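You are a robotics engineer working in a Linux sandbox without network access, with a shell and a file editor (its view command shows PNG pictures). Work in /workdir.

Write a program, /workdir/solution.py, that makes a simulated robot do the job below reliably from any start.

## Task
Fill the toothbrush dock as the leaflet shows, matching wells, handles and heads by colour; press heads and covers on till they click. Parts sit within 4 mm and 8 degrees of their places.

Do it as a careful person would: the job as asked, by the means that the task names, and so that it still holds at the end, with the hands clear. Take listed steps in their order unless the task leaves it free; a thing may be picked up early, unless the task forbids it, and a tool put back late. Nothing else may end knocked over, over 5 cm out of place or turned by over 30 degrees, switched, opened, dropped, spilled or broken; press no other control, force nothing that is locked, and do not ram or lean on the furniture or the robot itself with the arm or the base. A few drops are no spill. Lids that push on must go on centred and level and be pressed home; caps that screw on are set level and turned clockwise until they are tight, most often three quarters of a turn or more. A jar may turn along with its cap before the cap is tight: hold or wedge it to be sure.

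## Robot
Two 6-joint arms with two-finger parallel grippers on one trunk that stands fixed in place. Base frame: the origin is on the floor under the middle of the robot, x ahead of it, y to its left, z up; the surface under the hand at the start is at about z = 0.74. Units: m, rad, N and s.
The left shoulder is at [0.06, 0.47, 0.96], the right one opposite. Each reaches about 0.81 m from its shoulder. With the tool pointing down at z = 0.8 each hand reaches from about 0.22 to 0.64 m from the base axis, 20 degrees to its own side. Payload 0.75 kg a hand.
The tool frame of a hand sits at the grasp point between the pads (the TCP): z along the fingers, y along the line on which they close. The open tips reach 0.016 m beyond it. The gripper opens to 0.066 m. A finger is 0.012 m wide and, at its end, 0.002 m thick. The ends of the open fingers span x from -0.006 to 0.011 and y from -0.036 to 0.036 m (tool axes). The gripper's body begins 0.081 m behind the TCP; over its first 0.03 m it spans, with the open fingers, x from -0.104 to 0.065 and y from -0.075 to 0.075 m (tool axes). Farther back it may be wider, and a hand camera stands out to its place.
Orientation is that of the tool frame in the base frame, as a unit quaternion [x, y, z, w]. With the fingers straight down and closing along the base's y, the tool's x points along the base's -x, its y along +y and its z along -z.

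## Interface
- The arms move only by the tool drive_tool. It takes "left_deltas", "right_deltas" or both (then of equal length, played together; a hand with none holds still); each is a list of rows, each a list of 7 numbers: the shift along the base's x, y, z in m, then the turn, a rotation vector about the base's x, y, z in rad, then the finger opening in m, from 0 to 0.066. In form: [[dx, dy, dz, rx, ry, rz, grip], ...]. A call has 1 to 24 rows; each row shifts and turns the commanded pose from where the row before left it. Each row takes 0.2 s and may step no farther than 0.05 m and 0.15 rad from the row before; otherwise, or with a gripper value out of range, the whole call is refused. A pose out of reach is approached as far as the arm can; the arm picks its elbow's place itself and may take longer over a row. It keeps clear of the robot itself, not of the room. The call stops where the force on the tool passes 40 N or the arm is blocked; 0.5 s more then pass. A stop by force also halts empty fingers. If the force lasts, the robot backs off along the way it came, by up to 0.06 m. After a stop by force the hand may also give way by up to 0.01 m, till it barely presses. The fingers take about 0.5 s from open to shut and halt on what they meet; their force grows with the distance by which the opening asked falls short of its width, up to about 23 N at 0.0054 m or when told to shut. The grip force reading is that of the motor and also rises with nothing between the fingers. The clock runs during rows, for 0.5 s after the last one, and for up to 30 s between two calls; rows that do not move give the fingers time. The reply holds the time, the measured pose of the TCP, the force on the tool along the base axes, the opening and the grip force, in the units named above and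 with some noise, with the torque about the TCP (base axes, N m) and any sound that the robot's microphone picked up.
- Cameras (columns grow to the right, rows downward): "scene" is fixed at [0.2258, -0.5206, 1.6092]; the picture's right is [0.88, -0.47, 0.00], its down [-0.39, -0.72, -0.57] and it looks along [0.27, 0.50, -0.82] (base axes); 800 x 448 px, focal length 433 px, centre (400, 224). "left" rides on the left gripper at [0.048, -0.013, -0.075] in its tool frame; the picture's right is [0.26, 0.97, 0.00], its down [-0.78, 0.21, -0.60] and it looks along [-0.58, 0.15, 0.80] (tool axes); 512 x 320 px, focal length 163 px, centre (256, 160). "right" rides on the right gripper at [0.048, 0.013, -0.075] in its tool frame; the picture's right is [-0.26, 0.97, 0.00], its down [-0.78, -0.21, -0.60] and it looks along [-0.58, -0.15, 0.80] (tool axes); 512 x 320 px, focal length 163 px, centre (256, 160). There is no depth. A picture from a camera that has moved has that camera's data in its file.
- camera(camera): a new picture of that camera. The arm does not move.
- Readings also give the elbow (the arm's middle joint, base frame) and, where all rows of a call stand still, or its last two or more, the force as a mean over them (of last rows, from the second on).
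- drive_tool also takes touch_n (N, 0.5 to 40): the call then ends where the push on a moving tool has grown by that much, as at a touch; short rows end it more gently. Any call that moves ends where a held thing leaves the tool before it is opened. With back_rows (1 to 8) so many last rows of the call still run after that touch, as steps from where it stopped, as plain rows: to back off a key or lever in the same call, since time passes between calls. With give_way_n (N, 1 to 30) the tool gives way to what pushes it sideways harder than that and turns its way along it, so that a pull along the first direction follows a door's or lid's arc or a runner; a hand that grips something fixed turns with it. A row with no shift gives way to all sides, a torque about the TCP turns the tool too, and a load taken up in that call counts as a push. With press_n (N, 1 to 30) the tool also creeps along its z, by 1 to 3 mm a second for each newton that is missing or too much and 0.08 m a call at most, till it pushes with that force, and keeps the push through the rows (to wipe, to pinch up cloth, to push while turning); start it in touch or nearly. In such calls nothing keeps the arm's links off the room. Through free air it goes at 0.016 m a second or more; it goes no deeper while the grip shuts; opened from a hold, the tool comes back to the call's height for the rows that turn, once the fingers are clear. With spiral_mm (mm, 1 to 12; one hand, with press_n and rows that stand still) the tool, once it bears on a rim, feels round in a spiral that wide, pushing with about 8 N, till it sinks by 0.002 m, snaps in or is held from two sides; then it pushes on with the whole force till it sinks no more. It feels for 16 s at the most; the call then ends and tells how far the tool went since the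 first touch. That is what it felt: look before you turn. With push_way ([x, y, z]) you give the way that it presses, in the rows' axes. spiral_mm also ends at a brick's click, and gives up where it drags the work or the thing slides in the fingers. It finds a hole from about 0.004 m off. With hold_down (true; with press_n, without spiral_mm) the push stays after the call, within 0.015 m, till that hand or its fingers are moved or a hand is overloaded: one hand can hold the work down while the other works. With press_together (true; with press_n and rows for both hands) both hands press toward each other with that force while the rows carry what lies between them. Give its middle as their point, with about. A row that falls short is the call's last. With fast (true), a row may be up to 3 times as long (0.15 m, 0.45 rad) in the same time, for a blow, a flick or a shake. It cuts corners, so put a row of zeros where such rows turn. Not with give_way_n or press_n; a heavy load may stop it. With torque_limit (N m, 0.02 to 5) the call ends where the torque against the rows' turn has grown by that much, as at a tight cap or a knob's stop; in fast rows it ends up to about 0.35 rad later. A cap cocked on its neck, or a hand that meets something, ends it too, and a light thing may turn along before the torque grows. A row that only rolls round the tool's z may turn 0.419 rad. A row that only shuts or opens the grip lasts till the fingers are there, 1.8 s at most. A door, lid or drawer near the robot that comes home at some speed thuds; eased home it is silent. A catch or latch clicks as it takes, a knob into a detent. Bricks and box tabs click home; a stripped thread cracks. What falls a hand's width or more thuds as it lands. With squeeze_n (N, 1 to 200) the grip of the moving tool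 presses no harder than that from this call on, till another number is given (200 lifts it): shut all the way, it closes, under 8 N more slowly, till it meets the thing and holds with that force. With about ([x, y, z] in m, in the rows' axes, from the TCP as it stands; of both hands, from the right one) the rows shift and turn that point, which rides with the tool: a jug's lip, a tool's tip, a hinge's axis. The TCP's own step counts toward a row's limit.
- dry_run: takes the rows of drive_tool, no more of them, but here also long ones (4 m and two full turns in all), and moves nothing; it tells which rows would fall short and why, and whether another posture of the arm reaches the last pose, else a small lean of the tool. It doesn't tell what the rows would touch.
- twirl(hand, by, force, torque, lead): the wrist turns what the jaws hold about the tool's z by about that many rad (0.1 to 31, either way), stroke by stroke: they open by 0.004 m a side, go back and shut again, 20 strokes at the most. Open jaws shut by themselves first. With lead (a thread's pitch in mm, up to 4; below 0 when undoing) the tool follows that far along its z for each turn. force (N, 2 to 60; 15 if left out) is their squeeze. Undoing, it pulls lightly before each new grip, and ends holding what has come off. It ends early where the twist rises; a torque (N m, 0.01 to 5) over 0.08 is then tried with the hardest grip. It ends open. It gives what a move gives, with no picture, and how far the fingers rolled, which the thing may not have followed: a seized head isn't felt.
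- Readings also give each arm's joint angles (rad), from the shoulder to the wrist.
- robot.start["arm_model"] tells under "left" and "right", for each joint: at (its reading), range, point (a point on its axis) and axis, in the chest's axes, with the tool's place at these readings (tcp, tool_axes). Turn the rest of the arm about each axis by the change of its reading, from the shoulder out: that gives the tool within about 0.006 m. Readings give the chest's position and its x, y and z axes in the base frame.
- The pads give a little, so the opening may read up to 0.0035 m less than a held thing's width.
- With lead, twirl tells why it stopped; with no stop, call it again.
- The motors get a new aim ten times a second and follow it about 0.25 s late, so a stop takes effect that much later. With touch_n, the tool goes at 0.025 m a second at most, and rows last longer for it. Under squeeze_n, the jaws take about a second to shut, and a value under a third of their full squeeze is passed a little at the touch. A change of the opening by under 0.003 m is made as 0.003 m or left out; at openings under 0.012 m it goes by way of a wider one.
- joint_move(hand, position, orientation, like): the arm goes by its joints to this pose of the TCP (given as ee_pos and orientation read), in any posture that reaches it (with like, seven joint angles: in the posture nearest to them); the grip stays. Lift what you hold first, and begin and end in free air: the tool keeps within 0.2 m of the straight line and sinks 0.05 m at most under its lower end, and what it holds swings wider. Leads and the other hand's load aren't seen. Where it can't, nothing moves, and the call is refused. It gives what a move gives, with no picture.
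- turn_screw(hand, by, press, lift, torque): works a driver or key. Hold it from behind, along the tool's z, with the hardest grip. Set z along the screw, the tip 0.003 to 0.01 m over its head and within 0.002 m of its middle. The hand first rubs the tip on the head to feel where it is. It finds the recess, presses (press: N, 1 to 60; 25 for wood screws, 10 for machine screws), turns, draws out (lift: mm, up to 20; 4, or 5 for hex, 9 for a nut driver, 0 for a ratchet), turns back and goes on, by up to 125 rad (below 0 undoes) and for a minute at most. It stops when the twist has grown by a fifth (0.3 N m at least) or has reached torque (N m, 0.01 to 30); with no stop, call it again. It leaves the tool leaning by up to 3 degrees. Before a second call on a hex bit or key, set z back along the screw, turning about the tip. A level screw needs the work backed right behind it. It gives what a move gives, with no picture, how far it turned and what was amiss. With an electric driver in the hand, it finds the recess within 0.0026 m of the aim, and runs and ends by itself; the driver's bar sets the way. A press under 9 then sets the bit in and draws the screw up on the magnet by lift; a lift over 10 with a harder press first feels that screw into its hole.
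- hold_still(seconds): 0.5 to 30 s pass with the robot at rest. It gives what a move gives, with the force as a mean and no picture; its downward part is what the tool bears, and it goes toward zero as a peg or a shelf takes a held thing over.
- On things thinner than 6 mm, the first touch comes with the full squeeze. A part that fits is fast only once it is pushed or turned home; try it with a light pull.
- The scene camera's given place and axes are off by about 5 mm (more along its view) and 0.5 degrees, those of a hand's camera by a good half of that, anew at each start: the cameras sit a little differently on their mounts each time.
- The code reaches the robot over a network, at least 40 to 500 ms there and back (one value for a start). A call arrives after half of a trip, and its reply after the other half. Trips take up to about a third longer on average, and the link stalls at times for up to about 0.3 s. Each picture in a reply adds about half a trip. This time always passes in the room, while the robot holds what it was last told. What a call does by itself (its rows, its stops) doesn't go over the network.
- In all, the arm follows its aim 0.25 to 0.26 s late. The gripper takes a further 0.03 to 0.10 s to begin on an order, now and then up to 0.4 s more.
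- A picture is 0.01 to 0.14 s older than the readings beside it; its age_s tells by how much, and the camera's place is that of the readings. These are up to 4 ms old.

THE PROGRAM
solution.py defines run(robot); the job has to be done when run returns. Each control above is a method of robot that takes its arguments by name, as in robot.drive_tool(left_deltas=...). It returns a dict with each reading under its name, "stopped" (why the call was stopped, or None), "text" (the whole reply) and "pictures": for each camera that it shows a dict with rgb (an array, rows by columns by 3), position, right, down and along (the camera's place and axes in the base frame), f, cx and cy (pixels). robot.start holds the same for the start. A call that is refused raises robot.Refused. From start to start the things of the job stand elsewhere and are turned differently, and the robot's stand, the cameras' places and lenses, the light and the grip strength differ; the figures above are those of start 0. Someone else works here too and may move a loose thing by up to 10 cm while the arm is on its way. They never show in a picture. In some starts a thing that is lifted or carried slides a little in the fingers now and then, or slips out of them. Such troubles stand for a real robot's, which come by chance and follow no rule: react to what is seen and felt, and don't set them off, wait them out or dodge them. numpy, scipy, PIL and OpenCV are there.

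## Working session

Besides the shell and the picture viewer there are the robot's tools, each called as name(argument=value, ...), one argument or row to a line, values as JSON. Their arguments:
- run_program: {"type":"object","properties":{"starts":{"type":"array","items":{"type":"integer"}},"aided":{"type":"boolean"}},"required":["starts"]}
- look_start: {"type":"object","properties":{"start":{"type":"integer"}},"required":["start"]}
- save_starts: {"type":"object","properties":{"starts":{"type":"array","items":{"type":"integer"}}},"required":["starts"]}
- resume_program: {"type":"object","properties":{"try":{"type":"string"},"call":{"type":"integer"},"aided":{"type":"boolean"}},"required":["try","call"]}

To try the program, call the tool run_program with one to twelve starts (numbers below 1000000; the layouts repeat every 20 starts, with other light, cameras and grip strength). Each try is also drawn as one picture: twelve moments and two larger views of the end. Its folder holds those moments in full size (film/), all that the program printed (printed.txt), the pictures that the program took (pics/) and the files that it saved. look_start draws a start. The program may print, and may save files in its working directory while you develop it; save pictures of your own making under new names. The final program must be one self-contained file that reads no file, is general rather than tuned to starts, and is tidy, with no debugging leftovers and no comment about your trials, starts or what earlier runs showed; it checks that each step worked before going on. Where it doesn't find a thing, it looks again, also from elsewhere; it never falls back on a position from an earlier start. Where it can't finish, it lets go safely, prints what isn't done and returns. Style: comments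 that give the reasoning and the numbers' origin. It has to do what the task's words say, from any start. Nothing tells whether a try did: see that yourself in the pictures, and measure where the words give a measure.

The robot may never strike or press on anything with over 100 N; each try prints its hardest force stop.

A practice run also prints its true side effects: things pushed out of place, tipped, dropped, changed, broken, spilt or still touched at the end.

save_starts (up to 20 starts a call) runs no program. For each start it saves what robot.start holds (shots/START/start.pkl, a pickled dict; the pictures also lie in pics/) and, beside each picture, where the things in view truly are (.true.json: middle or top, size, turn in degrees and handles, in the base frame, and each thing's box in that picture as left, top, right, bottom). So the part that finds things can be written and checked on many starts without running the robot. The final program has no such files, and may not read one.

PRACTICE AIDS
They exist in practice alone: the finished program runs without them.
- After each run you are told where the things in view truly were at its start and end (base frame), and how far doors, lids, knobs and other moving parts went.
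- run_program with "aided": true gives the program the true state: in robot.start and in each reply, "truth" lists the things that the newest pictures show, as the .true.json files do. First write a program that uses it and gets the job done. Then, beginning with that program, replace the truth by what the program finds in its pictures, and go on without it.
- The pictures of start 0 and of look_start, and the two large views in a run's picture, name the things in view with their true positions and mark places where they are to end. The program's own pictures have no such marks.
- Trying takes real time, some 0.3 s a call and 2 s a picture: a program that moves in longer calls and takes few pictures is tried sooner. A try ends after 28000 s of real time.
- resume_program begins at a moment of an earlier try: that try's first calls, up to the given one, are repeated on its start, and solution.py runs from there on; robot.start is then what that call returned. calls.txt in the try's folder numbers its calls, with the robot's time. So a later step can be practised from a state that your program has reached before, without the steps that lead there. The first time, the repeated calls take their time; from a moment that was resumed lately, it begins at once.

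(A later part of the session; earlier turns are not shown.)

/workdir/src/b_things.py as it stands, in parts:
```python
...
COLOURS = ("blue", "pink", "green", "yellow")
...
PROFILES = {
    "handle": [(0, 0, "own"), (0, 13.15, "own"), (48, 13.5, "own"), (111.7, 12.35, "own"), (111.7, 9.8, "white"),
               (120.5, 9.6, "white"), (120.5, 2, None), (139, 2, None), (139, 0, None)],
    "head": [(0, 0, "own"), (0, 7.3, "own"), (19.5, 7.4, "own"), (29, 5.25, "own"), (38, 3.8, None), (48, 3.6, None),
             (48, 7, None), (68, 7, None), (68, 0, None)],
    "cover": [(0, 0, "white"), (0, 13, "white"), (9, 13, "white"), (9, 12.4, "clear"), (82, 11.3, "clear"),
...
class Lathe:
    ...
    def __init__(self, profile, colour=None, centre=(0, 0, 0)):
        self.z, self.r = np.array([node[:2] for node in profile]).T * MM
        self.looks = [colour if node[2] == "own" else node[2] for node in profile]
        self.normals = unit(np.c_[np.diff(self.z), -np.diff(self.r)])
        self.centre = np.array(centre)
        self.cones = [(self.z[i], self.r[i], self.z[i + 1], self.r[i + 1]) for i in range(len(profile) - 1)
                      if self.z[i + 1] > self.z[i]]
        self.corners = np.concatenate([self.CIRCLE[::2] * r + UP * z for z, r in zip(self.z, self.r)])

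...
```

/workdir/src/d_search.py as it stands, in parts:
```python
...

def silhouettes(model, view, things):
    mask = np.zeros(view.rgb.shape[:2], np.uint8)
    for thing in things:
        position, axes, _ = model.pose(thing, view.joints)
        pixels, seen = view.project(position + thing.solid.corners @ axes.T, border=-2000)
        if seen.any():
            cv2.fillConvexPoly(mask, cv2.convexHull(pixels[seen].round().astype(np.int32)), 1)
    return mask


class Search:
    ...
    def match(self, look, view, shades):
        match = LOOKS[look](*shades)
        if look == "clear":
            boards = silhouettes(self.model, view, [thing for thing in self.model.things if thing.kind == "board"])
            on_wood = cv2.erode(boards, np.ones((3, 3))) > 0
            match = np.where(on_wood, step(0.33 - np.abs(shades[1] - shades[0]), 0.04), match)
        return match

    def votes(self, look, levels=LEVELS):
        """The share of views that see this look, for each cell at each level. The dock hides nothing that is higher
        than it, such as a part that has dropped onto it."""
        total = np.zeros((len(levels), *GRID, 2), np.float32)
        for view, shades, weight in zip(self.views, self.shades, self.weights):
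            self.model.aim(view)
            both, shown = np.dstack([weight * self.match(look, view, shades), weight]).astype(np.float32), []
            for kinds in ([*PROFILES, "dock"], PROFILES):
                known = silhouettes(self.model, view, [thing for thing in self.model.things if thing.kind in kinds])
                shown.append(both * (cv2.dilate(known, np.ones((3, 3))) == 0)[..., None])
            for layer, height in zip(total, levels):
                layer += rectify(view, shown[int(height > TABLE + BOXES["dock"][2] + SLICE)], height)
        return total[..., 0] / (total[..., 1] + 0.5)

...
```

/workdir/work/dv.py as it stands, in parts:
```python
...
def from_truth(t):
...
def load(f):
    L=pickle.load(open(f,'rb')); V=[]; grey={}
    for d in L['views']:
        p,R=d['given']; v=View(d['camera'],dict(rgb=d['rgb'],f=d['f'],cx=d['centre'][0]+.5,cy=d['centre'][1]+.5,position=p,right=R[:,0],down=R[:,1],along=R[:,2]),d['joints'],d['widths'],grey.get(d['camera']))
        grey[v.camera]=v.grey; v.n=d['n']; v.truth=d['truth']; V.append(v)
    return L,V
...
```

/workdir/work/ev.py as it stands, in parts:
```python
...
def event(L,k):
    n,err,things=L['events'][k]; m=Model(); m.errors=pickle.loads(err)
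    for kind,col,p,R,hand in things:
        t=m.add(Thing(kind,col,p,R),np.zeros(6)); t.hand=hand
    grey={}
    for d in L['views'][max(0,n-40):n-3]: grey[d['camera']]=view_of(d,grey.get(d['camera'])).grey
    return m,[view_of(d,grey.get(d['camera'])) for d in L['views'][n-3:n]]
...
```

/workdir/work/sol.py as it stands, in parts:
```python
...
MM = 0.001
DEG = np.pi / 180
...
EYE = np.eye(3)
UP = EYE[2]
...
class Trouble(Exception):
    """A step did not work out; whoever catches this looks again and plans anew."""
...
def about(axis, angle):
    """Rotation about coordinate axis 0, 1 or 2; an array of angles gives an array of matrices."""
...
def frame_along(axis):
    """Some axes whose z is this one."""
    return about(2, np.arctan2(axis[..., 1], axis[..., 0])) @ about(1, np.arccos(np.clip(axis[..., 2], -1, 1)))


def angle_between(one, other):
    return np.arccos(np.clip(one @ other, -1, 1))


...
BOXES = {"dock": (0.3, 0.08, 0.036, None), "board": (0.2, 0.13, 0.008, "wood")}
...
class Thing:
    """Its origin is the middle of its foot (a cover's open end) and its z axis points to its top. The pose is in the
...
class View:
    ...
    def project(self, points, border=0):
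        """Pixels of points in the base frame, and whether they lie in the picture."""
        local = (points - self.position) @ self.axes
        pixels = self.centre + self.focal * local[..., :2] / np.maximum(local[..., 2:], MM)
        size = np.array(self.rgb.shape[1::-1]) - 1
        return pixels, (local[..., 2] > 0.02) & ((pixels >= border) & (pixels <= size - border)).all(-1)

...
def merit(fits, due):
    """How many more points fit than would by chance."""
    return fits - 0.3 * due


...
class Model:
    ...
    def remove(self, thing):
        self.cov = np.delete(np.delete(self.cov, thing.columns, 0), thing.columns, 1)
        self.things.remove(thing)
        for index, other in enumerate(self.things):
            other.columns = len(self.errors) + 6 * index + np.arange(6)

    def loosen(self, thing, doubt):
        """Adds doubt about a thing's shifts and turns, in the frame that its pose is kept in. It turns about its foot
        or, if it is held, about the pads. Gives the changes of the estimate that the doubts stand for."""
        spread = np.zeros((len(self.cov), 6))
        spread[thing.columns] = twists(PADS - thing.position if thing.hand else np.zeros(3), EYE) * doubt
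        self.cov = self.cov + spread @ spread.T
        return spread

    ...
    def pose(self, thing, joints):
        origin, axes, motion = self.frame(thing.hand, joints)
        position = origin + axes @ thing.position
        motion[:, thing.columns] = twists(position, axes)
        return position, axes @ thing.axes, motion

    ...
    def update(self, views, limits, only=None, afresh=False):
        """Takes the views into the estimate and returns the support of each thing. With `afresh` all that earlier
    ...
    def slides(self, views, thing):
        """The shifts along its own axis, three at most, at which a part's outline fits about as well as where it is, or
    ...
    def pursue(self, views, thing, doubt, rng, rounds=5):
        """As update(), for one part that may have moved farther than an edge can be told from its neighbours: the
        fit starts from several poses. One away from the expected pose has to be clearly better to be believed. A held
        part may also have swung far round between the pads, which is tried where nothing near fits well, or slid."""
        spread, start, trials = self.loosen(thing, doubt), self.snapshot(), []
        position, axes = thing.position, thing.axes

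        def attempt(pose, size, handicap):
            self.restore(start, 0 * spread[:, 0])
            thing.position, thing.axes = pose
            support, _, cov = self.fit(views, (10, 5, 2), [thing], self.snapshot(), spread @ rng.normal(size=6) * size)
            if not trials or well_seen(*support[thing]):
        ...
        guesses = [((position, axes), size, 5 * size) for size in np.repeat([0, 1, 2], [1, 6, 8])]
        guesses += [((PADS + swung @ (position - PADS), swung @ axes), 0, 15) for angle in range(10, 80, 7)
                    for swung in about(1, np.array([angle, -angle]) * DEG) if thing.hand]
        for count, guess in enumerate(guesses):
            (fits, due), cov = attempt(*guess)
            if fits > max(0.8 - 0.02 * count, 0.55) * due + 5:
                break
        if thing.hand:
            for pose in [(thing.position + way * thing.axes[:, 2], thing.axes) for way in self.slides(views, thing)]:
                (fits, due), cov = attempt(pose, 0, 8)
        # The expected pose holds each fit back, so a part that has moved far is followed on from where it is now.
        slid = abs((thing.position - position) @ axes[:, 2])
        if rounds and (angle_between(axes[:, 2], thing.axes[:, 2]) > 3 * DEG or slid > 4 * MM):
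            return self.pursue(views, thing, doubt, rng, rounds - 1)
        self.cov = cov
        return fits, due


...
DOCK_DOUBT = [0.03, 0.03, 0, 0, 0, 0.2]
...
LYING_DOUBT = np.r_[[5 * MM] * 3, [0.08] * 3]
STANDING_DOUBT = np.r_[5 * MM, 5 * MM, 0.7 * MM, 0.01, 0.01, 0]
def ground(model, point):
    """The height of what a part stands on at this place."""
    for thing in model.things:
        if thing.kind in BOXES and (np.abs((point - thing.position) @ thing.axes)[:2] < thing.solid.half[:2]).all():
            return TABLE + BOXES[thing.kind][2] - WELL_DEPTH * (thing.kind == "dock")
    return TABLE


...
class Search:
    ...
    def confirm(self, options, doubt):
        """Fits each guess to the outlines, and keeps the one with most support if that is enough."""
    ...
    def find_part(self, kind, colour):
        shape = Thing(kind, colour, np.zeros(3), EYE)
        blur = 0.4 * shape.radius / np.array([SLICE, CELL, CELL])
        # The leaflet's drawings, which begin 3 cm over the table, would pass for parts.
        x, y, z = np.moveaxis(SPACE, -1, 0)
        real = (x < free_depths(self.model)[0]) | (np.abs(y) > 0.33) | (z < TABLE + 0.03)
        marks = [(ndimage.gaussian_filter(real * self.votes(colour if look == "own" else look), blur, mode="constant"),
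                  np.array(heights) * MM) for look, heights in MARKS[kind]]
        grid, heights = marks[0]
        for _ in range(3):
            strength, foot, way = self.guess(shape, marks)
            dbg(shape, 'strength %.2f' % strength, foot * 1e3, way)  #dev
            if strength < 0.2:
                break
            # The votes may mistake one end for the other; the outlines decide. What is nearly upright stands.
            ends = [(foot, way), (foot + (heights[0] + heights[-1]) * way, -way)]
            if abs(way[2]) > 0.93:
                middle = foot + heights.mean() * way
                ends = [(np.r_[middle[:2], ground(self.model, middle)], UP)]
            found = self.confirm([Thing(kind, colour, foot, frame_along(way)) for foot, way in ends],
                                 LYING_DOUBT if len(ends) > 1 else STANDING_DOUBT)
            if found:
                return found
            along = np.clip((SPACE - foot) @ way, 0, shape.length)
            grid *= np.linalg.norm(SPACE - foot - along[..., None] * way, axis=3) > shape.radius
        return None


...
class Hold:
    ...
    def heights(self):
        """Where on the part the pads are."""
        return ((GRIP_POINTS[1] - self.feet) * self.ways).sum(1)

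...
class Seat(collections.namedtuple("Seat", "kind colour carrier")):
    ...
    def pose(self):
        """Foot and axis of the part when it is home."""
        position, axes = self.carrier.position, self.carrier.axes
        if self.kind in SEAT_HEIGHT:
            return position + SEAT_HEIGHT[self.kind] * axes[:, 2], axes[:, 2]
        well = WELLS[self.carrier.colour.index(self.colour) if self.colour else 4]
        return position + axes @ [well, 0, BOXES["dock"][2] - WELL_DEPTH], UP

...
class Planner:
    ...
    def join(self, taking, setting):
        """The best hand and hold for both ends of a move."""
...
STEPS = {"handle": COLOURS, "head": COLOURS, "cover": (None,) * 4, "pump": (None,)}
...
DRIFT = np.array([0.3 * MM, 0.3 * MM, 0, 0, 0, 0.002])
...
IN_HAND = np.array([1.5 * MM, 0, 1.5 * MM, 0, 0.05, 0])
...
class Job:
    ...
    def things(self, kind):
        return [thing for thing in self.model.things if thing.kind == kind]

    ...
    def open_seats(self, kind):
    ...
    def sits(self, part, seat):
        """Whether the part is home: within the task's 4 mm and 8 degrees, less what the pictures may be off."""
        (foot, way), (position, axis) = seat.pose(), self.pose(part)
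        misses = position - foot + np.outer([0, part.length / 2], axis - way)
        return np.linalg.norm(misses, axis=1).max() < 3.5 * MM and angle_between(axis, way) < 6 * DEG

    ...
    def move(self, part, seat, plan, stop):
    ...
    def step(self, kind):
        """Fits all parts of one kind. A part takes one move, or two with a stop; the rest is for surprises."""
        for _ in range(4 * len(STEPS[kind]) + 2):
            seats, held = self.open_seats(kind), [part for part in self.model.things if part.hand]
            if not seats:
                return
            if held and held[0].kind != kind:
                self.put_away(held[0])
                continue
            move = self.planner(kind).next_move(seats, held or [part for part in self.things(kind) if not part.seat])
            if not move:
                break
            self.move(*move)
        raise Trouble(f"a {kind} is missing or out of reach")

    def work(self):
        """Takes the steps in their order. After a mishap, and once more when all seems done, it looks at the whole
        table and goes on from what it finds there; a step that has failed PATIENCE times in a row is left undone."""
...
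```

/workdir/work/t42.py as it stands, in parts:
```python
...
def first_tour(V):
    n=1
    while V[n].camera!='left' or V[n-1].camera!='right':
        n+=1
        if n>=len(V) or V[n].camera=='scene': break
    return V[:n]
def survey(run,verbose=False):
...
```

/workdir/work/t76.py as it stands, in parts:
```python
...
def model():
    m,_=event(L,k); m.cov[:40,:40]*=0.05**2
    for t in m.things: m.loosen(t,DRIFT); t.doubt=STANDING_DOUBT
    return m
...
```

```bash
cd /workdir; for s in 0 16; do echo == $s; grep -E '^(fit|aside|survey|TROUBLE|HARNESS|  final|  gone|straighten|  pursued|.*strength|    [a-z]+ (handle|head)|   event)' runs/029_start$s/debug.txt | cut -c1-130 | awk '/HARNESS drop/{f=1} f' | head -48; done
```

```text
== 0
HARNESS drop blue handle
TROUBLE the blue handle has slipped out
blue handle strength 0.69 [387.2  51.  875.8] [ 0.4  0.3 -0.9]
    blue handle [390.8  69.1 867.4] [ 0.4 -0.  -0.9] 371.0 601.0
    blue handle [433.   74.  768.4] [-0.4 -0.1  0.9] 321.0 667.0
survey t 487 16 things; missing []
aside blue handle left t 487 cost 2.69 slant 120 [ 64.1   0.  -26.5] q [ 1.   0.7  1.7 -0.5  1.   2.5] [295.2 119.8 753.5] [0.5 0.
   event 18
   event 19
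   event 20
fit blue handle left t 545 cost 0.90 slant 80 [99.   0.  25.3] q [ 0.8  0.6  2.1 -0.  -1.   0. ]
   event 21
   event 22
   event 23
   event 24
   event 25
   event 26
   event 27
   event 28
   event 29
TROUBLE the blue handle does not go in
survey t 731 16 things; missing []
fit blue handle left t 731 cost 0.00 slant 85 [101.8  -0.1  12.4] q [ 0.8  0.7  2.1 -0.1 -1.2  0.1]
   event 30
   event 31
   event 32
   event 33
   event 34
   event 35
   event 36
   event 37
TROUBLE the blue handle does not go in
survey t 893 16 things; missing []
fit blue handle left t 893 cost 0.01 slant 90 [102.6  -0.4   4.4] q [ 0.8  0.7  2.1 -0.1 -1.3  0.1]
   event 38
   event 39
   event 40
   event 41
   event 42
   event 43
   event 44
   event 45
TROUBLE the blue handle does not go in
survey t 1066 16 things; missing []
fit blue handle left t 1066 cost 0.09 slant 93 [102.7   0.6  -0.1] q [ 0.6  0.8  1.9 -0.7 -1.4  0.3]
   event 46
   event 47
   event 48
== 16
HARNESS drop blue handle
TROUBLE the blue handle has slipped out
blue handle strength 0.62 [433.5 -49.3 880.2] [ 0.1  0.4 -0.9]
    blue handle [433.5 -49.3 880.2] [ 0.1  0.4 -0.9] 81.0 542.0
    blue handle [447.   -3.8 778.7] [-0.1 -0.4  0.9] 91.0 575.0
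blue handle strength 0.50 [420.4 -63.7 876.3] [ 0.3  0.4 -0.9]
    blue handle [420.4 -63.7 876.3] [ 0.3  0.4 -0.9] 36.0 547.0
    blue handle [452.4 -20.7 778. ] [-0.3 -0.4  0.9] 52.0 601.0
blue handle strength 0.47 [440.6  17.9 781.6] [ 0.1 -0.5  0.8]
    blue handle [437.    9.  783.1] [ 0.1 -0.4  0.9] 162.0 607.0
    blue handle [454.6 -41.  875.9] [-0.1  0.5 -0.8] 40.0 545.0
survey t 461 15 things; missing [('handle', 'blue')]
TROUBLE not all parts are in sight
blue handle strength 0.54 [431.  -75.9 838.3] [ 0.2  0.9 -0.5]
    blue handle [431.  -75.9 838.3] [ 0.2  0.9 -0.5] 105.0 587.0
    blue handle [451.2  20.8 785.6] [-0.2 -0.9  0.5] 124.0 633.0
blue handle strength 0.51 [433.8  26.2 788. ] [ 0.1 -0.7  0.7]
    blue handle [433.8  26.2 788. ] [ 0.1 -0.7  0.7] 53.0 535.0
    blue handle [448.7 -53.9 864.9] [-0.1  0.7 -0.7] 60.0 489.0
blue handle strength 0.44 [423.7   1.2 781.6] [ 0.6 -0.7  0.4]
    blue handle [423.7   1.2 781.6] [ 0.6 -0.7  0.4] 51.0 640.0
    blue handle [489.1 -79.3 823.9] [-0.6  0.7 -0.4] 32.0 638.0
survey t 536 15 things; missing [('handle', 'blue')]
TROUBLE a handle is missing or out of reach
blue handle strength 0.59 [450.9 -59.1 869.1] [-0.1  0.6 -0.8]
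    blue handle [450.9 -59.1 869.1] [-0.1  0.6 -0.8] 58.0 470.0
    blue handle [441.6  10.8 782.1] [ 0.1 -0.6  0.8] 64.0 500.0
blue handle strength 0.53 [455.   29.  784.7] [-0.2 -0.6  0.8]
    blue handle [455.   29.  784.7] [-0.2 -0.6  0.8] 70.0 541.0
    blue handle [433.4 -41.  869.5] [ 0.2  0.6 -0.8] 71.0 507.0
blue handle strength 0.50 [457.   -3.5 779.6] [-0.3 -0.7  0.7]
    blue handle [457.   -3.5 779.6] [-0.3 -0.7  0.7] 42.0 558.0
    blue handle [425.  -77.8 857.1] [ 0.3  0.7 -0.7] 41.0 522.0
survey t 620 15 things; missing [('handle', 'blue')]
TROUBLE a handle is missing or out of reach
blue handle strength 0.63 [423.8 -41.2 881.7] [ 0.3  0.4 -0.9]
    blue handle [435.3 -42.3 875.3] [ 0.1  0.4 -0.9] 170.0 547.0
    blue handle [450.7  -4.8 771.2] [-0.2 -0.3  0.9] 164.0 588.0
survey t 705 16 things; missing []
aside blue handle right t 705 cost 4.37 slant 120 [ 64.6   0.  -23.5] q [ 0.6  0.6  1.9  0.8  0.8 -2.1] [ 364.8 -210.2  753.5] [-0
   event 15
TROUBLE the blue handle is not where it was
  gone blue handle
blue handle strength 0.58 [426.5 -39.2 877.3] [ 0.2  0.4 -0.9]
    blue handle [442.5 -21.6 878.6] [ 0.   0.1 -1. ] 300.0 606.0
    blue handle [446.8  -3.3 762.7] [-0.  -0.2  1. ] 245.0 536.0
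survey t 812 16 things; missing []
aside blue handle left t 812 cost 3.94 slant 120 [ 77.6   0.  -31. ] q [ 1.   0.6  1.8 -0.9  0.5  1.6] [320.5 120.  753.5] [1. 0. 
```

```bash
cd /workdir/work; export OMP_NUM_THREADS=1 OPENBLAS_NUM_THREADS=1; cat dv.py; cat t49.py; cat > t81.py <<'E'
from ev import *
for run in ('029_start0','029_start16'):
    L=pickle.load(open(f'../runs/{run}/log.pkl','rb'))
    seen=[]
    for i,v in enumerate(L['views']):
        for t in v['truth']:
            if t['name'].startswith('blue') and 'handle' in t['name']:
                key=(t['name'],tuple(np.round(t['centre'],2)),t['tilt']//5)
                if key not in seen[-1:]: seen.append(key); print(i,v['n'],t['name'],t['centre'],t['tilt'],t['foot_top_z'])
        if len(seen)>9: break
    print([ (k,e[0]) for k,e in enumerate(L['events'][:30])])
E
python3 t81.py
```

```text
"""offline helpers"""
from sol import *
import pickle,sys,time
np.set_printoptions(precision=2,suppress=True,linewidth=200)
def q6(r,h): return np.delete(np.array(r[h+'_joint angles']),2)
def mkview(c,r,p): return View(c,p,{h:q6(r,h) for h in SIDE},{h:r[h+'_width'] for h in SIDE})
def draw(m,v,sc=2,limit=2):
    im=cv2.resize(np.ascontiguousarray(v.rgb[:,:,::-1]),None,fx=sc,fy=sc,interpolation=cv2.INTER_CUBIC)
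    e=m.measure(v,m.cov*0,limit,None)
    if e is None: return im
    px=m.linearise(v,e)[0]
    for p,f,o,b,l in zip(px,e.found,e.offset,e.blocked,e.looks):
        c=(0,255,0) if f and abs(o)<.5 else (0,255,255) if f and abs(o)<1 else (255,0,255) if f else (128,128,128) if b or l=='white' else (0,0,255)
        cv2.circle(im,tuple(((p+.5)*sc-.5).round().astype(int).tolist()),1,c,-1)
    return im
def grid(ims,cols=2,f='z.png'):
    h=max(i.shape[0] for i in ims);w=max(i.shape[1] for i in ims)
    ims=[np.pad(i,((0,h-i.shape[0]),(0,w-i.shape[1]),(0,0))) for i in ims]; ims+=[ims[0]*0]*(-len(ims)%cols)
    cv2.imwrite('/workdir/work/'+f,np.vstack([np.hstack(ims[i:i+cols]) for i in range(0,len(ims),cols)]))
def from_truth(t):
    n=t['name']; c=np.array(t['centre'],float); Z=about(2,t.get('yaw',0)*DEG)
    if n=='toothbrush dock': return Thing('dock',COLOURS,[*c[:2],TABLE],Z)
    if 'board' in n: return Thing('board',None,[*c[:2],TABLE],Z)
    kind=n.split()[-1]
    if kind not in PROFILES: return None
    th=Thing(kind,n.split()[0] if kind in('handle','head') else None,c,Z@about(1,t['tilt']*DEG))
    th.position=c-th.axes[:,2]*th.length/2
    if t['tilt']==0: th.position[2]=t['foot_top_z'][0]
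    return th
def side(v,p,R,L,sc=6,w=22):
    """picture on the plane through the axis that faces the camera"""
    a=R[:,2]; e=unit(np.cross(a,v.position-p)); zz,xx=np.mgrid[L/MM+8:-8:-1/sc,-w:w:1/sc]
    px=v.project(p+zz[...,None]*MM*a+xx[...,None]*MM*e)[0].astype(np.float32)
    im=cv2.remap(np.ascontiguousarray(v.rgb[:,:,::-1]),px,None,cv2.INTER_CUBIC)
    for z in range(0,int(L/MM)+8,5):
        y=int((L/MM+8-z)*sc); cv2.line(im,(0,y),(12 if z%10 else 22,y),(0,0,0),1)
        if z%10==0: cv2.putText(im,str(z),(2,y-2),0,.35,(0,0,200),1)
    return im
def load(f):
    L=pickle.load(open(f,'rb')); V=[]; grey={}
    for d in L['views']:
        p,R=d['given']; v=View(d['camera'],dict(rgb=d['rgb'],f=d['f'],cx=d['centre'][0]+.5,cy=d['centre'][1]+.5,position=p,right=R[:,0],down=R[:,1],along=R[:,2]),d['joints'],d['widths'],grey.get(d['camera']))
        grey[v.camera]=v.grey; v.n=d['n']; v.truth=d['truth']; V.append(v)
    return L,V
import glob
SURV=sorted(glob.glob('/workdir/runs/006*/log.pkl')+glob.glob('/workdir/runs/009*/log.pkl'))
"""t49.py RUN...: replay later tours, also with the dock displaced in the model"""
from ev import *
import sol
from t42 import first_tour
for run in sys.argv[1:]:
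    L,V=load(f'../runs/{run}/log.pkl'); ends=[e[0] for e in L['events']]
    tours=[i for i in range(1,len(V)-5) if V[i].camera=='scene' and V[i+1].camera==V[i+2].camera=='left'][:3]
    for i in tours:
        k=max(j for j,n in enumerate(ends) if n<=i); T=first_tour(V[i:])
        for move in (0,1):
            m,_=event(L,k); m.cov[:40,:40]*=.003
            dock=[t for t in m.things if t.kind=='dock'][0]; p0,R0=dock.position.copy(),dock.axes.copy()
            job=Job.__new__(Job); job.model=m; job.rng=np.random.default_rng(0); job.mishaps=1
            for t in m.things: t.doubt=DOCK_DOUBT if t.kind in BOXES else LYING_DOUBT
            for kind in STEPS:
                for seat,part in itertools.product(job.open_seats(kind),job.things(kind)):
                    class R: joints=T[-1].joints; reply={'t':0}
                    job.rig=R
                    if part.colour==seat.colour and not part.hand and not part.seat and job.sits(part,seat): part.seat=seat
            if move:
                Z=about(2,.2)
                for t in m.things:
                    if t is dock or t.seat: t.position,t.axes=p0+[.03,.02,0]+Z@(t.position-p0),Z@t.axes
            job.tour=lambda:T; out=[]
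            sol.say=lambda *a: out.append(' '.join(map(str,a))); sol.dbg=lambda *a: a[0]=='dock again' and out.append('again %.2f'%a[1])
            t0=time.time()
            try: job.survey()
            except Trouble as e: out.append(str(e))
            print(run,k,move,'seated',sum(bool(t.seat) for t in m.things),(dock.position-p0)[:2]*1e3,'%.2f'%(angle_between(dock.axes[:,0],R0[:,0])/DEG),*out,'%.0fs'%(time.time()-t0),flush=True)
0 5 blue toothbrush handle [0.549, 0.307, 0.817] 0 [0.748, 0.887]
71 199 blue toothbrush handle [0.413, 0.07, 0.83] 23 [0.76, 0.9]
88 244 blue toothbrush handle [0.324, 0.157, 0.836] 89 [0.816, 0.857]
91 254 blue toothbrush handle [0.324, 0.158, 0.753] 91 [0.733, 0.774]
97 269 blue toothbrush handle [0.437, 0.069, 0.872] 179 [0.802, 0.942]
100 273 blue toothbrush handle [0.437, 0.068, 0.823] 180 [0.754, 0.893]
103 279 blue toothbrush handle [0.434, 0.069, 0.822] 178 [0.752, 0.892]
106 283 blue toothbrush handle [0.437, 0.069, 0.822] 179 [0.752, 0.892]
112 295 blue toothbrush handle [0.435, 0.068, 0.824] 180 [0.755, 0.894]
115 301 blue toothbrush handle [0.436, 0.069, 0.824] 178 [0.754, 0.894]
[(0, 20), (1, 23), (2, 26), (3, 29), (4, 32), (5, 35), (6, 38), (7, 41), (8, 44), (9, 47), (10, 50), (11, 53), (12, 56), (13, 59), (14, 62), (15, 65), (16, 68), (17, 71), (18, 88), (19, 91), (20, 94), (21, 97), (22, 100), (23, 103), (24, 106), (25, 109), (26, 112), (27, 115), (28, 118), (29, 121)]
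0 5 blue toothbrush handle [0.568, 0.356, 0.817] 0 [0.748, 0.887]
62 179 blue toothbrush handle [0.447, -0.014, 0.821] 0 [0.752, 0.891]
140 363 blue toothbrush handle [0.378, 0.122, 0.84] 90 [0.825, 0.855]
143 368 blue toothbrush handle [0.368, 0.125, 0.838] 88 [0.821, 0.855]
146 378 blue toothbrush handle [0.366, 0.125, 0.753] 91 [0.735, 0.771]
152 394 blue toothbrush handle [0.447, -0.015, 0.868] 179 [0.799, 0.938]
155 400 blue toothbrush handle [0.447, -0.014, 0.824] 179 [0.755, 0.894]
158 406 blue toothbrush handle [0.445, -0.013, 0.826] 179 [0.756, 0.896]
161 411 blue toothbrush handle [0.447, -0.015, 0.825] 179 [0.755, 0.894]
164 417 blue toothbrush handle [0.445, -0.014, 0.825] 179 [0.755, 0.895]
[(0, 20), (1, 23), (2, 26), (3, 29), (4, 32), (5, 35), (6, 38), (7, 41), (8, 44), (9, 47), (10, 50), (11, 53), (12, 56), (13, 59), (14, 62), (15, 124), (16, 140), (17, 143), (18, 146), (19, 149), (20, 152), (21, 155), (22, 158), (23, 161), (24, 164), (25, 167), (26, 170), (27, 173), (28, 176), (29, 194)]
```

```bash
cd /workdir
cp -r src work/src_ctx9; cd work; cat t73.py; cat t42.py; ls ../runs/*/log.pkl | awk -F/ '{print $3}' | tr '\n' ' '
```

```text
"""t73.py RUN STRIDE 'slides' [events]: replay in-hand looks with the prior slid (mm) and swung a little"""
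from t40 import *
L=pickle.load(open(f'../runs/{sys.argv[1]}/log.pkl','rb')); rng=np.random.default_rng(0)
ks=list(map(int,sys.argv[4:])) or [k for k,e in enumerate(L['events']) if any(t[4] for t in e[2])][::int(sys.argv[2])]
for k in ks:
  out=[]; T=0
  for sl in eval(sys.argv[3]):
    m,V=event(L,k); m.cov[:40,:40]*=0.03**2
    held=[t for t in m.things if t.hand][0]
    for t in m.things: m.loosen(t,DRIFT)
    R=about(1,rng.normal()*3*DEG*(sl!=0)); held.position=PADS+R@(held.position-PADS+sl*MM*held.axes[:,2]); held.axes=R@held.axes
    m.loosen(held,[0,.3*MM,0,.01,0,.01])
    m.update(V,(10,5,2),only=[t for t in m.things if t is not held]); t0=time.time()
    s=m.pursue(V,held,IN_HAND,rng); T+=time.time()-t0
    p,R,_=m.pose(held,V[0].joints); c=p+R[:,2]*held.length/2; t=truth_of(L,L['events'][k][0],held,c)
    out.append('%3d%% %s'%(100*s[0]/max(s[1],1),'%5.1f'%((c-t['centre'])[2]*1e3) if t else '  ?  '))
  print('%3d %-14s'%(k,held),' | '.join(out),' %.1fs'%(T/len(out)),flush=True)
"""t42.py RUN [draw]: replay the first survey"""
from dv import *
import sol
def first_tour(V):
    n=1
    while V[n].camera!='left' or V[n-1].camera!='right':
        n+=1
        if n>=len(V) or V[n].camera=='scene': break
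    return V[:n]
def survey(run,verbose=False):
    L,V=load(f'../runs/{run.split("+")[0]}/log.pkl'); V=first_tour(V); del L
    if '+' in run:
        rng=np.random.default_rng(sum(map(ord,run))); d={h:rng.normal(size=6)*[.012,.012,.012,.03,.025,.03] for h in SIDE}
        for v in V: v.joints={h:v.joints[h]+d[h] for h in SIDE}
    job=Job.__new__(Job); job.model=Model(); job.rng=np.random.default_rng(0); job.mishaps=0
    class R: joints=V[-1].joints; reply={'t':0}
    job.rig=R; job.tour=lambda:V
    sol.dbg=lambda *a: a[0]=='calibrate' and print('%.2f'%a[1],end=' ')
    if verbose: sol.dbg=sol.say=print
    job.survey(); return job,V
def per_view(m,V):
    out=[]
    for v in V:
        e=m.measure(v,m.cov*0,2,None)
        if e is None: out.append('-'); continue
        s=np.sum(list(m.support([(v,e)]).values()),0); out.append('%s%d/%d'%(v.camera[0],100*s[0]/max(s[1],1),s[1]))
    return ' '.join(out)
if __name__=='__main__':
  for run in [a for a in sys.argv[1:] if a[0]=='0']:
    t0=time.time(); job,V=survey(run,'v' in sys.argv); m=job.model
    z=m.errors/np.sqrt(np.diag(Model().cov))
    print(run,len(m.things),'chi2 %.0f %.0f %.0f'%((z[:17]**2).sum(),(z[17:34]**2).sum(),(z[34:]**2).sum()),' '.join(x.split('/')[0] for x in per_view(m,V).split()),'%.0fs'%(time.time()-t0),flush=True)
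    if 'v' in sys.argv: print(m.errors[:17]*1e3,'\n',m.errors[17:34]*1e3)
    if 'draw' in sys.argv:
        for v in V: m.aim(v)
        grid([draw(m,v,1) for v in V[1:]],4)
004_start1 004_start2 005_start1 005_start14 006_start0 006_start3 007_start1 009_start22 009_start24 009_start25 009_start26 009_start27 009_start28 011_start14 012_start0 012_start14 012_start2 012_start7 014_start1 014_start14 014_start2 014_start7 018_start0 018_start11 018_start12 018_start3 018_start4 018_start6 018_start8 018_start9 019_start10 019_start13 019_start15 019_start16 019_start17 019_start18 019_start19 019_start3 019_start5 019_start7 019_start8 019_start9 020_start13 020_start28 020_start3 020_start8 021_start23 021_start33 022_start28 022_start48 022_start8 023_start21 023_start23 023_start31 023_start33 023_start34 023_start40 023_start42 023_start44 023_start45 023_start46 023_start47 023_start8 025_start14 025_start46 028_start1025 028_start301 028_start402 028_start707 029_start0 029_start11 029_start14 029_start16 029_start402 029_start7 
```

```bash
cd /workdir; python3 - <<'E'
import re
def sub(f,a,b):
    s=open(f).read(); assert s.count(a)==1,(f,a,s.count(a)); open(f,'w').write(s.replace(a,b))
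sub('src/b_things.py','''        self.corners = np.concatenate([self.CIRCLE[::2] * r + UP * z for z, r in zip(self.z, self.r)])''',
'''        self.corners = self.centre + np.concatenate([self.CIRCLE[::2] * r + UP * z for z, r in zip(self.z, self.r)])''')
sub('src/d_search.py','''def silhouettes(model, view, things):
    mask = np.zeros(view.rgb.shape[:2], np.uint8)
    for thing in things:
        position, axes, _ = model.pose(thing, view.joints)
        pixels, seen = view.project(position + thing.solid.corners @ axes.T, border=-2000)
        if seen.any():
            cv2.fillConvexPoly(mask, cv2.convexHull(pixels[seen].round().astype(np.int32)), 1)
    return mask
''','''def silhouettes(model, view, kinds, shapes=(Box, Lathe)):
    """The pixels that the things of these kinds cover with their surfaces of these shapes."""
    mask = np.zeros(view.rgb.shape[:2], np.uint8)
    for thing in model.things:
        position, axes, _ = model.pose(thing, view.joints)
        for surface in thing.surfaces:
            pixels, seen = view.project(position + surface.corners @ axes.T, border=-2000)
            if thing.kind in kinds and isinstance(surface, shapes) and seen.any():
                cv2.fillConvexPoly(mask, cv2.convexHull(pixels[seen].round().astype(np.int32)), 1)
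    return mask
''')
sub('src/d_search.py','''            boards = silhouettes(self.model, view, [thing for thing in self.model.things if thing.kind == "board"])
            on_wood = cv2.erode(boards, np.ones((3, 3))) > 0
''','''            on_wood = cv2.erode(silhouettes(self.model, view, ["board"]), np.ones((3, 3))) > 0
''')
sub('src/d_search.py','''        """The share of views that see this look, for each cell at each level. The dock hides nothing that is higher
        than it, such as a part that has dropped onto it."""''','''        """The share of views that see this look, for each cell at each level. The dock's body hides nothing that is
        higher than it, such as a part that has dropped onto it; its rings, which would pass for parts, never vote."""''')
sub('src/d_search.py','''            for kinds in ([*PROFILES, "dock"], PROFILES):
                known = silhouettes(self.model, view, [thing for thing in self.model.things if thing.kind in kinds])
''','''            for shapes in ((Box, Lathe), Lathe):
                known = silhouettes(self.model, view, [*PROFILES, "dock"], shapes)
''')
E
python3 build.py; cd work; cat > t82.py <<'E'
"""t82.py RUN...: first survey vs truth"""
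from t42 import *
def compare(m,V,held=False):
    T={}
    for v in V:
        for t in v.truth: T[(t['name'],tuple(np.round(t['centre'],2)))]=t
    out=[]; res=[]
    for th in m.things:
        if th.kind in PROFILES and not th.hand:
            c=th.position+th.axes[:,2]*th.length/2
            cand=[t for t in T.values() if th.kind==t['name'].split()[-1] and (th.colour not in COLOURS or th.colour in t['name'])]
            if not cand: out.append(f'{th}?'); continue
            t=min(cand,key=lambda t:np.linalg.norm(c-t['centre'])); ft=from_truth(t)
            d=np.linalg.norm(c-t['centre'])*1e3; a=angle_between(th.axes[:,2],ft.axes[:,2])/DEG
            a=abs(angle_between(th.axes[:,2],UP)/DEG-t['tilt']) if t['tilt']<80 or t['tilt']>100 else a
            res.append(d)
            if d>11 or a>6: out.append('%s %.0fmm %.0fdeg'%(th,d,a))
    return 'max %.1f '%max(res,default=0)+', '.join(out)
if __name__=='__main__':
  for run in sys.argv[1:]:
    t0=time.time()
    try: job,V=survey(run)
    except Trouble as e: print(run,e); continue
    print(run,len(job.model.things),compare(job.model,V),'%.0fs'%(time.time()-t0),flush=True)
E
export OMP_NUM_THREADS=1 OPENBLAS_NUM_THREADS=1; (timeout 560 python3 t82.py 029_start7 029_start14 029_start0 029_start11 029_start16 029_start402 019_start10 019_start13 019_start15 > a.txt 2>&1 & timeout 560 python3 t82.py 028_start1025 028_start301 028_start707 023_start23 023_start46 023_start44 023_start8 019_start9 018_start12 > b.txt 2>&1; wait); cat a.txt b.txt
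```

```text
029_start7 16 max 6.5 pump 6mm 91deg, cover 6mm 90deg, cover 5mm 89deg, cover 5mm 90deg, cover 5mm 91deg 35s
029_start14 16 max 3.7 cover 3mm 89deg, cover 3mm 90deg 33s
029_start0 16 max 7.7 cover 6mm 90deg, cover 6mm 56deg, cover 6mm 90deg 36s
029_start11 16 max 2.7 cover 1mm 90deg, cover 2mm 110deg, cover 2mm 67deg, cover 3mm 91deg 35s
029_start16 16 max 4.7 cover 3mm 89deg, cover 3mm 90deg, cover 3mm 90deg, cover 3mm 89deg 37s
029_start402 16 max 7.5 cover 7mm 89deg, cover 6mm 90deg, cover 6mm 89deg, cover 7mm 179deg 40s
019_start10 16 max 5.9 pump 6mm 89deg, cover 4mm 90deg, cover 3mm 69deg, cover 4mm 90deg 37s
019_start13 16 max 6.1 cover 5mm 84deg, cover 4mm 179deg, cover 4mm 179deg 35s
019_start15 16 max 9.7 cover 6mm 90deg, cover 6mm 180deg 31s
028_start1025 16 max 6.8 cover 5mm 90deg, cover 6mm 101deg, cover 7mm 87deg, cover 6mm 90deg 33s
028_start301 16 max 2.6 cover 3mm 90deg, cover 2mm 90deg, cover 2mm 91deg, cover 2mm 91deg 31s
028_start707 16 max 6.7 pump 5mm 91deg, cover 5mm 89deg, cover 5mm 89deg, cover 5mm 90deg, cover 4mm 91deg 32s
023_start23 16 max 2.4 cover 2mm 179deg, cover 1mm 179deg, cover 2mm 90deg 34s
023_start46 16 max 7.8 pump 7mm 90deg, cover 8mm 89deg, cover 7mm 164deg, cover 6mm 63deg 36s
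023_start44 16 max 11.6 pump 12mm 89deg, cover 5mm 89deg, cover 3mm 91deg, cover 5mm 90deg 38s
023_start8 16 max 2.7 pump 2mm 90deg, cover 1mm 74deg, cover 2mm 90deg, cover 1mm 168deg, cover 1mm 90deg 39s
019_start9 16 max 10.3 cover 7mm 58deg, cover 10mm 89deg, cover 10mm 90deg, cover 8mm 88deg 36s
018_start12 16 max 3.5 cover 2mm 89deg, cover 1mm 91deg 32s
```

```bash
cd /workdir/work; cat t40.py | head -20; cat > t83.py <<'E'
"""t83.py STRIDE RUN...: merit of the reversed pose minus that of the logged one, for held parts"""
from t40 import *
for run in sys.argv[2:]:
  L=pickle.load(open(f'../runs/{run}/log.pkl','rb')); rng=np.random.default_rng(0)
  ks=[k for k,e in enumerate(L['events']) if any(t[4] for t in e[2])][:60][::int(sys.argv[1])]; out=[]
  for k in ks:
    r=[]
    for flip in (0,1):
        m,V=event(L,k); m.cov[:40,:40]*=0.03**2
        held=[t for t in m.things if t.hand][0]
        for t in m.things: m.loosen(t,DRIFT)
        m.update(V,(10,5,2),only=[t for t in m.things if t is not held])
        if flip:
            body=held.solid.z[held.solid.r>.8*held.radius].max(); held.position=held.position+body*held.axes[:,2]; held.axes=held.axes@about(0,np.pi)
        m.loosen(held,[0,.3*MM,0,.01,0,.01]); m.loosen(held,IN_HAND)
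        r.append(m.update(V,(10,5,2),only=[held])[held])
    out.append('%d%s %+d'%(k,held.kind[:2],merit(*r[1])-merit(*r[0])))
  print(run,*out,sep=', ',flush=True)
E
export OMP_NUM_THREADS=1 OPENBLAS_NUM_THREADS=1; (timeout 560 python3 t83.py 2 029_start0 029_start16 028_start301 028_start1025 > a.txt 2>&1 & timeout 560 python3 t83.py 1 029_start402 023_start23 023_start46 > b.txt 2>&1; wait); cat a.txt b.txt
```

```text
"""replay in-hand looks with a perturbed prior: t40.py KIND RUN..."""
from ev import *
def truth_of(L,n,th,c):
    T=[t for v in L['views'][n-3:n] for t in v['truth'] if th.kind==t['name'].split()[-1] and (th.colour not in COLOURS or th.colour in t['name'])]
    return min(T,key=lambda t:np.linalg.norm(c-t['centre'])) if T else None
def replay(L,k,rng,reps=3):
    out=[]
    for r in range(reps):
        m,V=event(L,k); m.cov[:40,:40]*=0.03**2
        held=[t for t in m.things if t.hand][0]
        for t in m.things: m.loosen(t,DRIFT)
        R=about(1,rng.normal()*2.5*DEG); held.position=PADS+R@(held.position-PADS)+rng.normal(size=3)*[2,0,2]*MM; held.axes=R@held.axes
        m.update(V,(10,5,2),only=[t for t in m.things if t is not held]); t0=time.time()
        s=m.pursue(V,held,IN_HAND+[0,.3*MM,0,.01,0,.01],rng)
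        p,R,_=m.pose(held,V[0].joints); out.append(np.r_[p,R[:,2],s,time.time()-t0])
    out=np.array(out); c=out[:,:3].mean(0)+out[:,3:6].mean(0)*held.length/2
    t=truth_of(L,L['events'][k][0],held,c)
    return m,V,held,out,t,c
if __name__=='__main__':
  for run in sys.argv[2:]:
029_start0, 1pu -46, 5ha -29, 9ha -37, 11ha -23, 15ha -32, 22ha +20, 24ha +23, 26ha +19, 28ha +26, 30ha +19, 32ha +11, 34ha +14, 36ha +11, 38ha +13, 40ha +12, 42ha +19, 44ha +18, 46ha +15, 48ha +22, 50ha +19, 52ha +19, 54ha +24, 56ha +16, 58ha +11, 60ha +7, 62ha +16, 64ha +18, 66ha +19, 68ha +25, 70ha +21
029_start16, 1ha -27, 5ha -27, 7ha -22, 11ha -50, 17ha +4, 21ha +36, 23ha +5, 25ha +13, 27ha +4, 29ha +19, 31ha +21, 33ha +21, 35ha +17, 37ha +20, 39ha +16, 41ha +10, 43ha +9, 45ha +19, 49he -40, 53he -25, 57he -19, 61co -30, 65co -48, 71co -27, 75pu -54
028_start301, 1ha -17, 3ha -8, 5ha -12, 7ha -12, 9ha -14, 11ha -23, 13ha -20, 15ha -23, 17ha -15, 19ha -19, 21ha -16, 23ha -17, 25ha -16, 27ha -12, 29ha -22, 33pu -42
028_start1025, 2ha -24, 6ha -28, 10ha -30, 14ha -21, 18co -25, 24he -24, 28he -70, 32he -40, 36he -32, 40he -55, 44co -30, 48co -37, 50co -37, 52co -37, 54co -37, 56co -38, 60co -50, 64co -15, 68pu -64
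029_start402, 2ha -28, 3ha -35, 6ha -53, 7ha -28, 8ha -29, 9ha -40, 12ha -23, 13ha -29, 16ha -36, 17ha -47, 18ha -28, 21he -47, 24he -50, 25he -45, 28he -46, 30he -31, 31he -25, 34he -59, 35he -33, 39he -51, 40he -48, 43co -32, 46co -61, 47co -70, 50co -30, 51co -25, 54co -31, 57co -43, 58co -42, 61co -31, 65co -47, 66co -41, 69pu -83, 70pu -76
023_start23, 2ha -38, 3ha -30, 6ha -30, 7ha -27, 10ha -28, 11ha -21, 14ha -18, 15ha -24, 18he -42, 21he -29, 22he -27, 25he -36, 28he -29, 29he -30, 32he -49, 35he -35, 36he -36, 39he -53, 42he -36, 43he -41, 47co -42, 48co -30, 51co -19, 54co -35, 55co -34, 58co -26, 61co -15, 62co -21, 65co -2, 68co -25, 69co -30, 72pu -72, 73pu -69
023_start46, 1ha -16, 2ha -21, 5ha -16, 6ha -25, 9ha -33, 10ha -11, 13ha -18, 14ha -45, 17co -15, 20co -27, 25he -28, 26he -30, 27he -34, 28he -32, 29he -31, 30he -33, 31he -36, 32he -36, 33he -41, 34he -38, 35he -32, 36he -33, 37he -40, 38he -34, 39he -32, 40he -41, 41he -28, 42he -34, 43he -31, 44he -31, 45he -42, 46he -38, 47he -42, 48he -34, 49he -26, 52pu -19, 53pu -12
```

```bash
cd /workdir; cat > work/ed.py <<'E'
def sub(f,a,b):
    f='/workdir/src/'+f; s=open(f).read(); assert s.count(a)==1,(f,a,s.count(a)); open(f,'w').write(s.replace(a,b))
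E
cd work; python3 - <<'E'
from ed import sub
sub('d_search.py','''            # The votes may mistake one end for the other; the outlines decide. What is nearly upright stands.
            ends = [(foot, way), (foot + (heights[0] + heights[-1]) * way, -way)]
            if abs(way[2]) > 0.93:
                middle = foot + heights.mean() * way
                ends = [(np.r_[middle[:2], ground(self.model, middle)], UP)]
            found = self.confirm([Thing(kind, colour, foot, frame_along(way)) for foot, way in ends],
                                 LYING_DOUBT if len(ends) > 1 else STANDING_DOUBT)
            if found:
                return found
''','''            # What is nearly upright most likely stands. The votes may mistake one end for the other; the outlines
            # decide that, but a steep part has dropped foot first.
            middle = foot + heights.mean() * way
            standing = Thing(kind, colour, [*middle[:2], ground(self.model, middle)], EYE)
            ends = [(foot, way), (foot + (heights[0] + heights[-1]) * way, -way)]
            others = [Thing(kind, colour, end, frame_along(axis)) for end, axis in ends if axis[2] > -0.6]
            found = abs(way[2]) > 0.93 and self.confirm([standing], STANDING_DOUBT) or self.confirm(others, LYING_DOUBT)
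            if found:
                return found
''')
sub('c_vision.py','''        part may also have swung far round between the pads, which is tried where nothing near fits well, or slid."""''',
'''        part may also have swung far round between the pads, which is tried where nothing near fits well; or it may
        have slid, or have been taken the wrong way round, which only near pictures tell."""''')
sub('c_vision.py','''            for pose in [(thing.position + way * thing.axes[:, 2], thing.axes) for way in self.slides(views, thing)]:
                (fits, due), cov = attempt(pose, 0, 8)
''','''            body = thing.solid.z[thing.solid.r > 0.8 * thing.radius].max()
            shifts = [*((shift, EYE) for shift in self.slides(views, thing)), (body, about(0, np.pi))]
            for pose in [(thing.position + shift * thing.axes[:, 2], thing.axes @ flip) for shift, flip in shifts]:
                (fits, due), cov = attempt(pose, 0, 8)
''')
sub('g_job.py','''            self.move(*move)
        raise Trouble(f"a {kind} is missing or out of reach")''','''            self.move(*move)
        # What cannot be reached may be no part at all, so the next survey seeks these anew.
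        for part in self.things(kind):
            part.lost = not part.hand and not part.seat
        raise Trouble(f"a {kind} is missing or out of reach")''')
E
cd ..; python3 build.py; cd work; cat > t84.py <<'E'
"""t84.py RUN KIND COLOUR TOURINDEX...: replay a later tour with a part removed from the model; compare with truth"""
from ev import *
import sol
from t42 import first_tour
from t82 import compare
run,kind,colour=sys.argv[1:4]
L,V=load(f'../runs/{run}/log.pkl'); ends=[e[0] for e in L['events']]
tours=[i for i in range(1,len(V)-5) if V[i].camera=='scene' and V[i+1].camera==V[i+2].camera=='left' and i not in [n-1 for n in ends]]
print(tours)
for i in [tours[int(a)] for a in sys.argv[4:]]:
    k=max(j for j,n in enumerate(ends) if n<=i); T=first_tour(V[i:])
    m,_=event(L,k); m.cov[:40,:40]*=.003
    job=Job.__new__(Job); job.model=m; job.rng=np.random.default_rng(0); job.mishaps=1
    for t in m.things: t.doubt=DOCK_DOUBT if t.kind in BOXES else LYING_DOUBT
    for t in list(m.things):
        if t.hand or t.kind==kind and str(t.colour)==colour: m.remove(t)
    class R: joints=T[-1].joints; reply={'t':0}
    job.rig=R
    for kd in STEPS:
        for seat,part in itertools.product(job.open_seats(kd),job.things(kd)):
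            if part.colour==seat.colour and not part.hand and not part.seat and job.sits(part,seat): part.seat=seat
    job.tour=lambda:T
    sol.say=sol.dbg=lambda *a: a[0]!='revise' and print(*a)
    job.survey()
    for t in job.things(kind):
        if str(t.colour)==colour: print('FOUND',t,(t.position+t.axes[:,2]*t.length/2)*1e3,t.axes[:,2],'seat',bool(t.seat))
    print('TRUTH',{(t['name'],tuple(t['centre']),t['tilt']) for v in T for t in v.truth if t['name'].endswith(kind) and (colour=='None' or colour in t['name'])},flush=True)
E
export OMP_NUM_THREADS=1 OPENBLAS_NUM_THREADS=1; (timeout 560 python3 t84.py 029_start16 handle blue 0 1 2 > a.txt 2>&1 & (timeout 560 python3 t84.py 029_start0 handle blue 0; timeout 200 python3 t84.py 028_start707 handle green 0 1 2 3) > b.txt 2>&1; wait); cat a.txt b.txt | cut -c1-200
```

```text
[62, 78, 91, 105, 124, 176, 215, 254, 277, 385]
blue handle strength 0.50 [448.29 -48.78 871.43] [-0.05  0.56 -0.83]
    blue handle [440.49   1.04 775.61] [ 0.09 -0.42  0.9 ] 183.0 594.0
  worst fit 0.68 afresh False
survey t 0 16 things; missing []
FOUND blue handle [446.78 -28.23 838.32] [ 0.09 -0.42  0.9 ] seat False
TRUTH {('blue toothbrush handle', (0.447, -0.014, 0.821), 0)}
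blue handle strength 0.50 [443.95 -43.91 871.18] [ 0.    0.57 -0.82]
    blue handle [441.72   2.06 775.32] [ 0.06 -0.36  0.93] 214.0 674.0
  worst fit 0.65 afresh False
survey t 0 16 things; missing []
FOUND blue handle [445.93 -23.19 839.93] [ 0.06 -0.36  0.93] seat False
TRUTH {('blue toothbrush handle', (0.447, -0.014, 0.821), 0)}
blue handle strength 0.53 [443.93 -48.12 874.33] [ 0.03  0.58 -0.81]
    blue handle [447.08  16.92 783.2 ] [-0.03 -0.58  0.81] 70.0 502.0
blue handle strength 0.42 [456.88 -68.98 877.25] [-0.18  0.58 -0.8 ]
    blue handle [436.71  -4.13 788.19] [ 0.18 -0.58  0.8 ] 71.0 654.0
blue handle strength 0.38 [462.87  34.98 784.12] [-0.29 -0.57  0.77]
    blue handle [462.87  34.98 784.12] [-0.29 -0.57  0.77] 59.0 618.0
  worst fit 0.69 afresh False
survey t 0 15 things; missing [('handle', 'blue')]
TRUTH {('blue toothbrush handle', (0.447, -0.014, 0.821), 0)}
[71, 121, 159, 197, 257, 295, 335, 374, 424, 510]
blue handle strength 0.65 [387.89  46.15 878.31] [ 0.34  0.42 -0.84]
    blue handle [430.33  78.43 775.6 ] [-0.38 -0.18  0.91] 311.0 736.0
  worst fit 0.64 afresh False
survey t 0 16 things; missing []
FOUND blue handle [403.68  66.12 838.6 ] [-0.38 -0.18  0.91] seat False
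TRUTH {('blue toothbrush handle', (0.413, 0.07, 0.83), 23)}
[176]
Traceback (most recent call last):
  File "/workdir/work/t84.py", line 10, in <module>
    for i in [tours[int(a)] for a in sys.argv[4:]]:
              ~~~~~^^^^^^^^
IndexError: list index out of range
```

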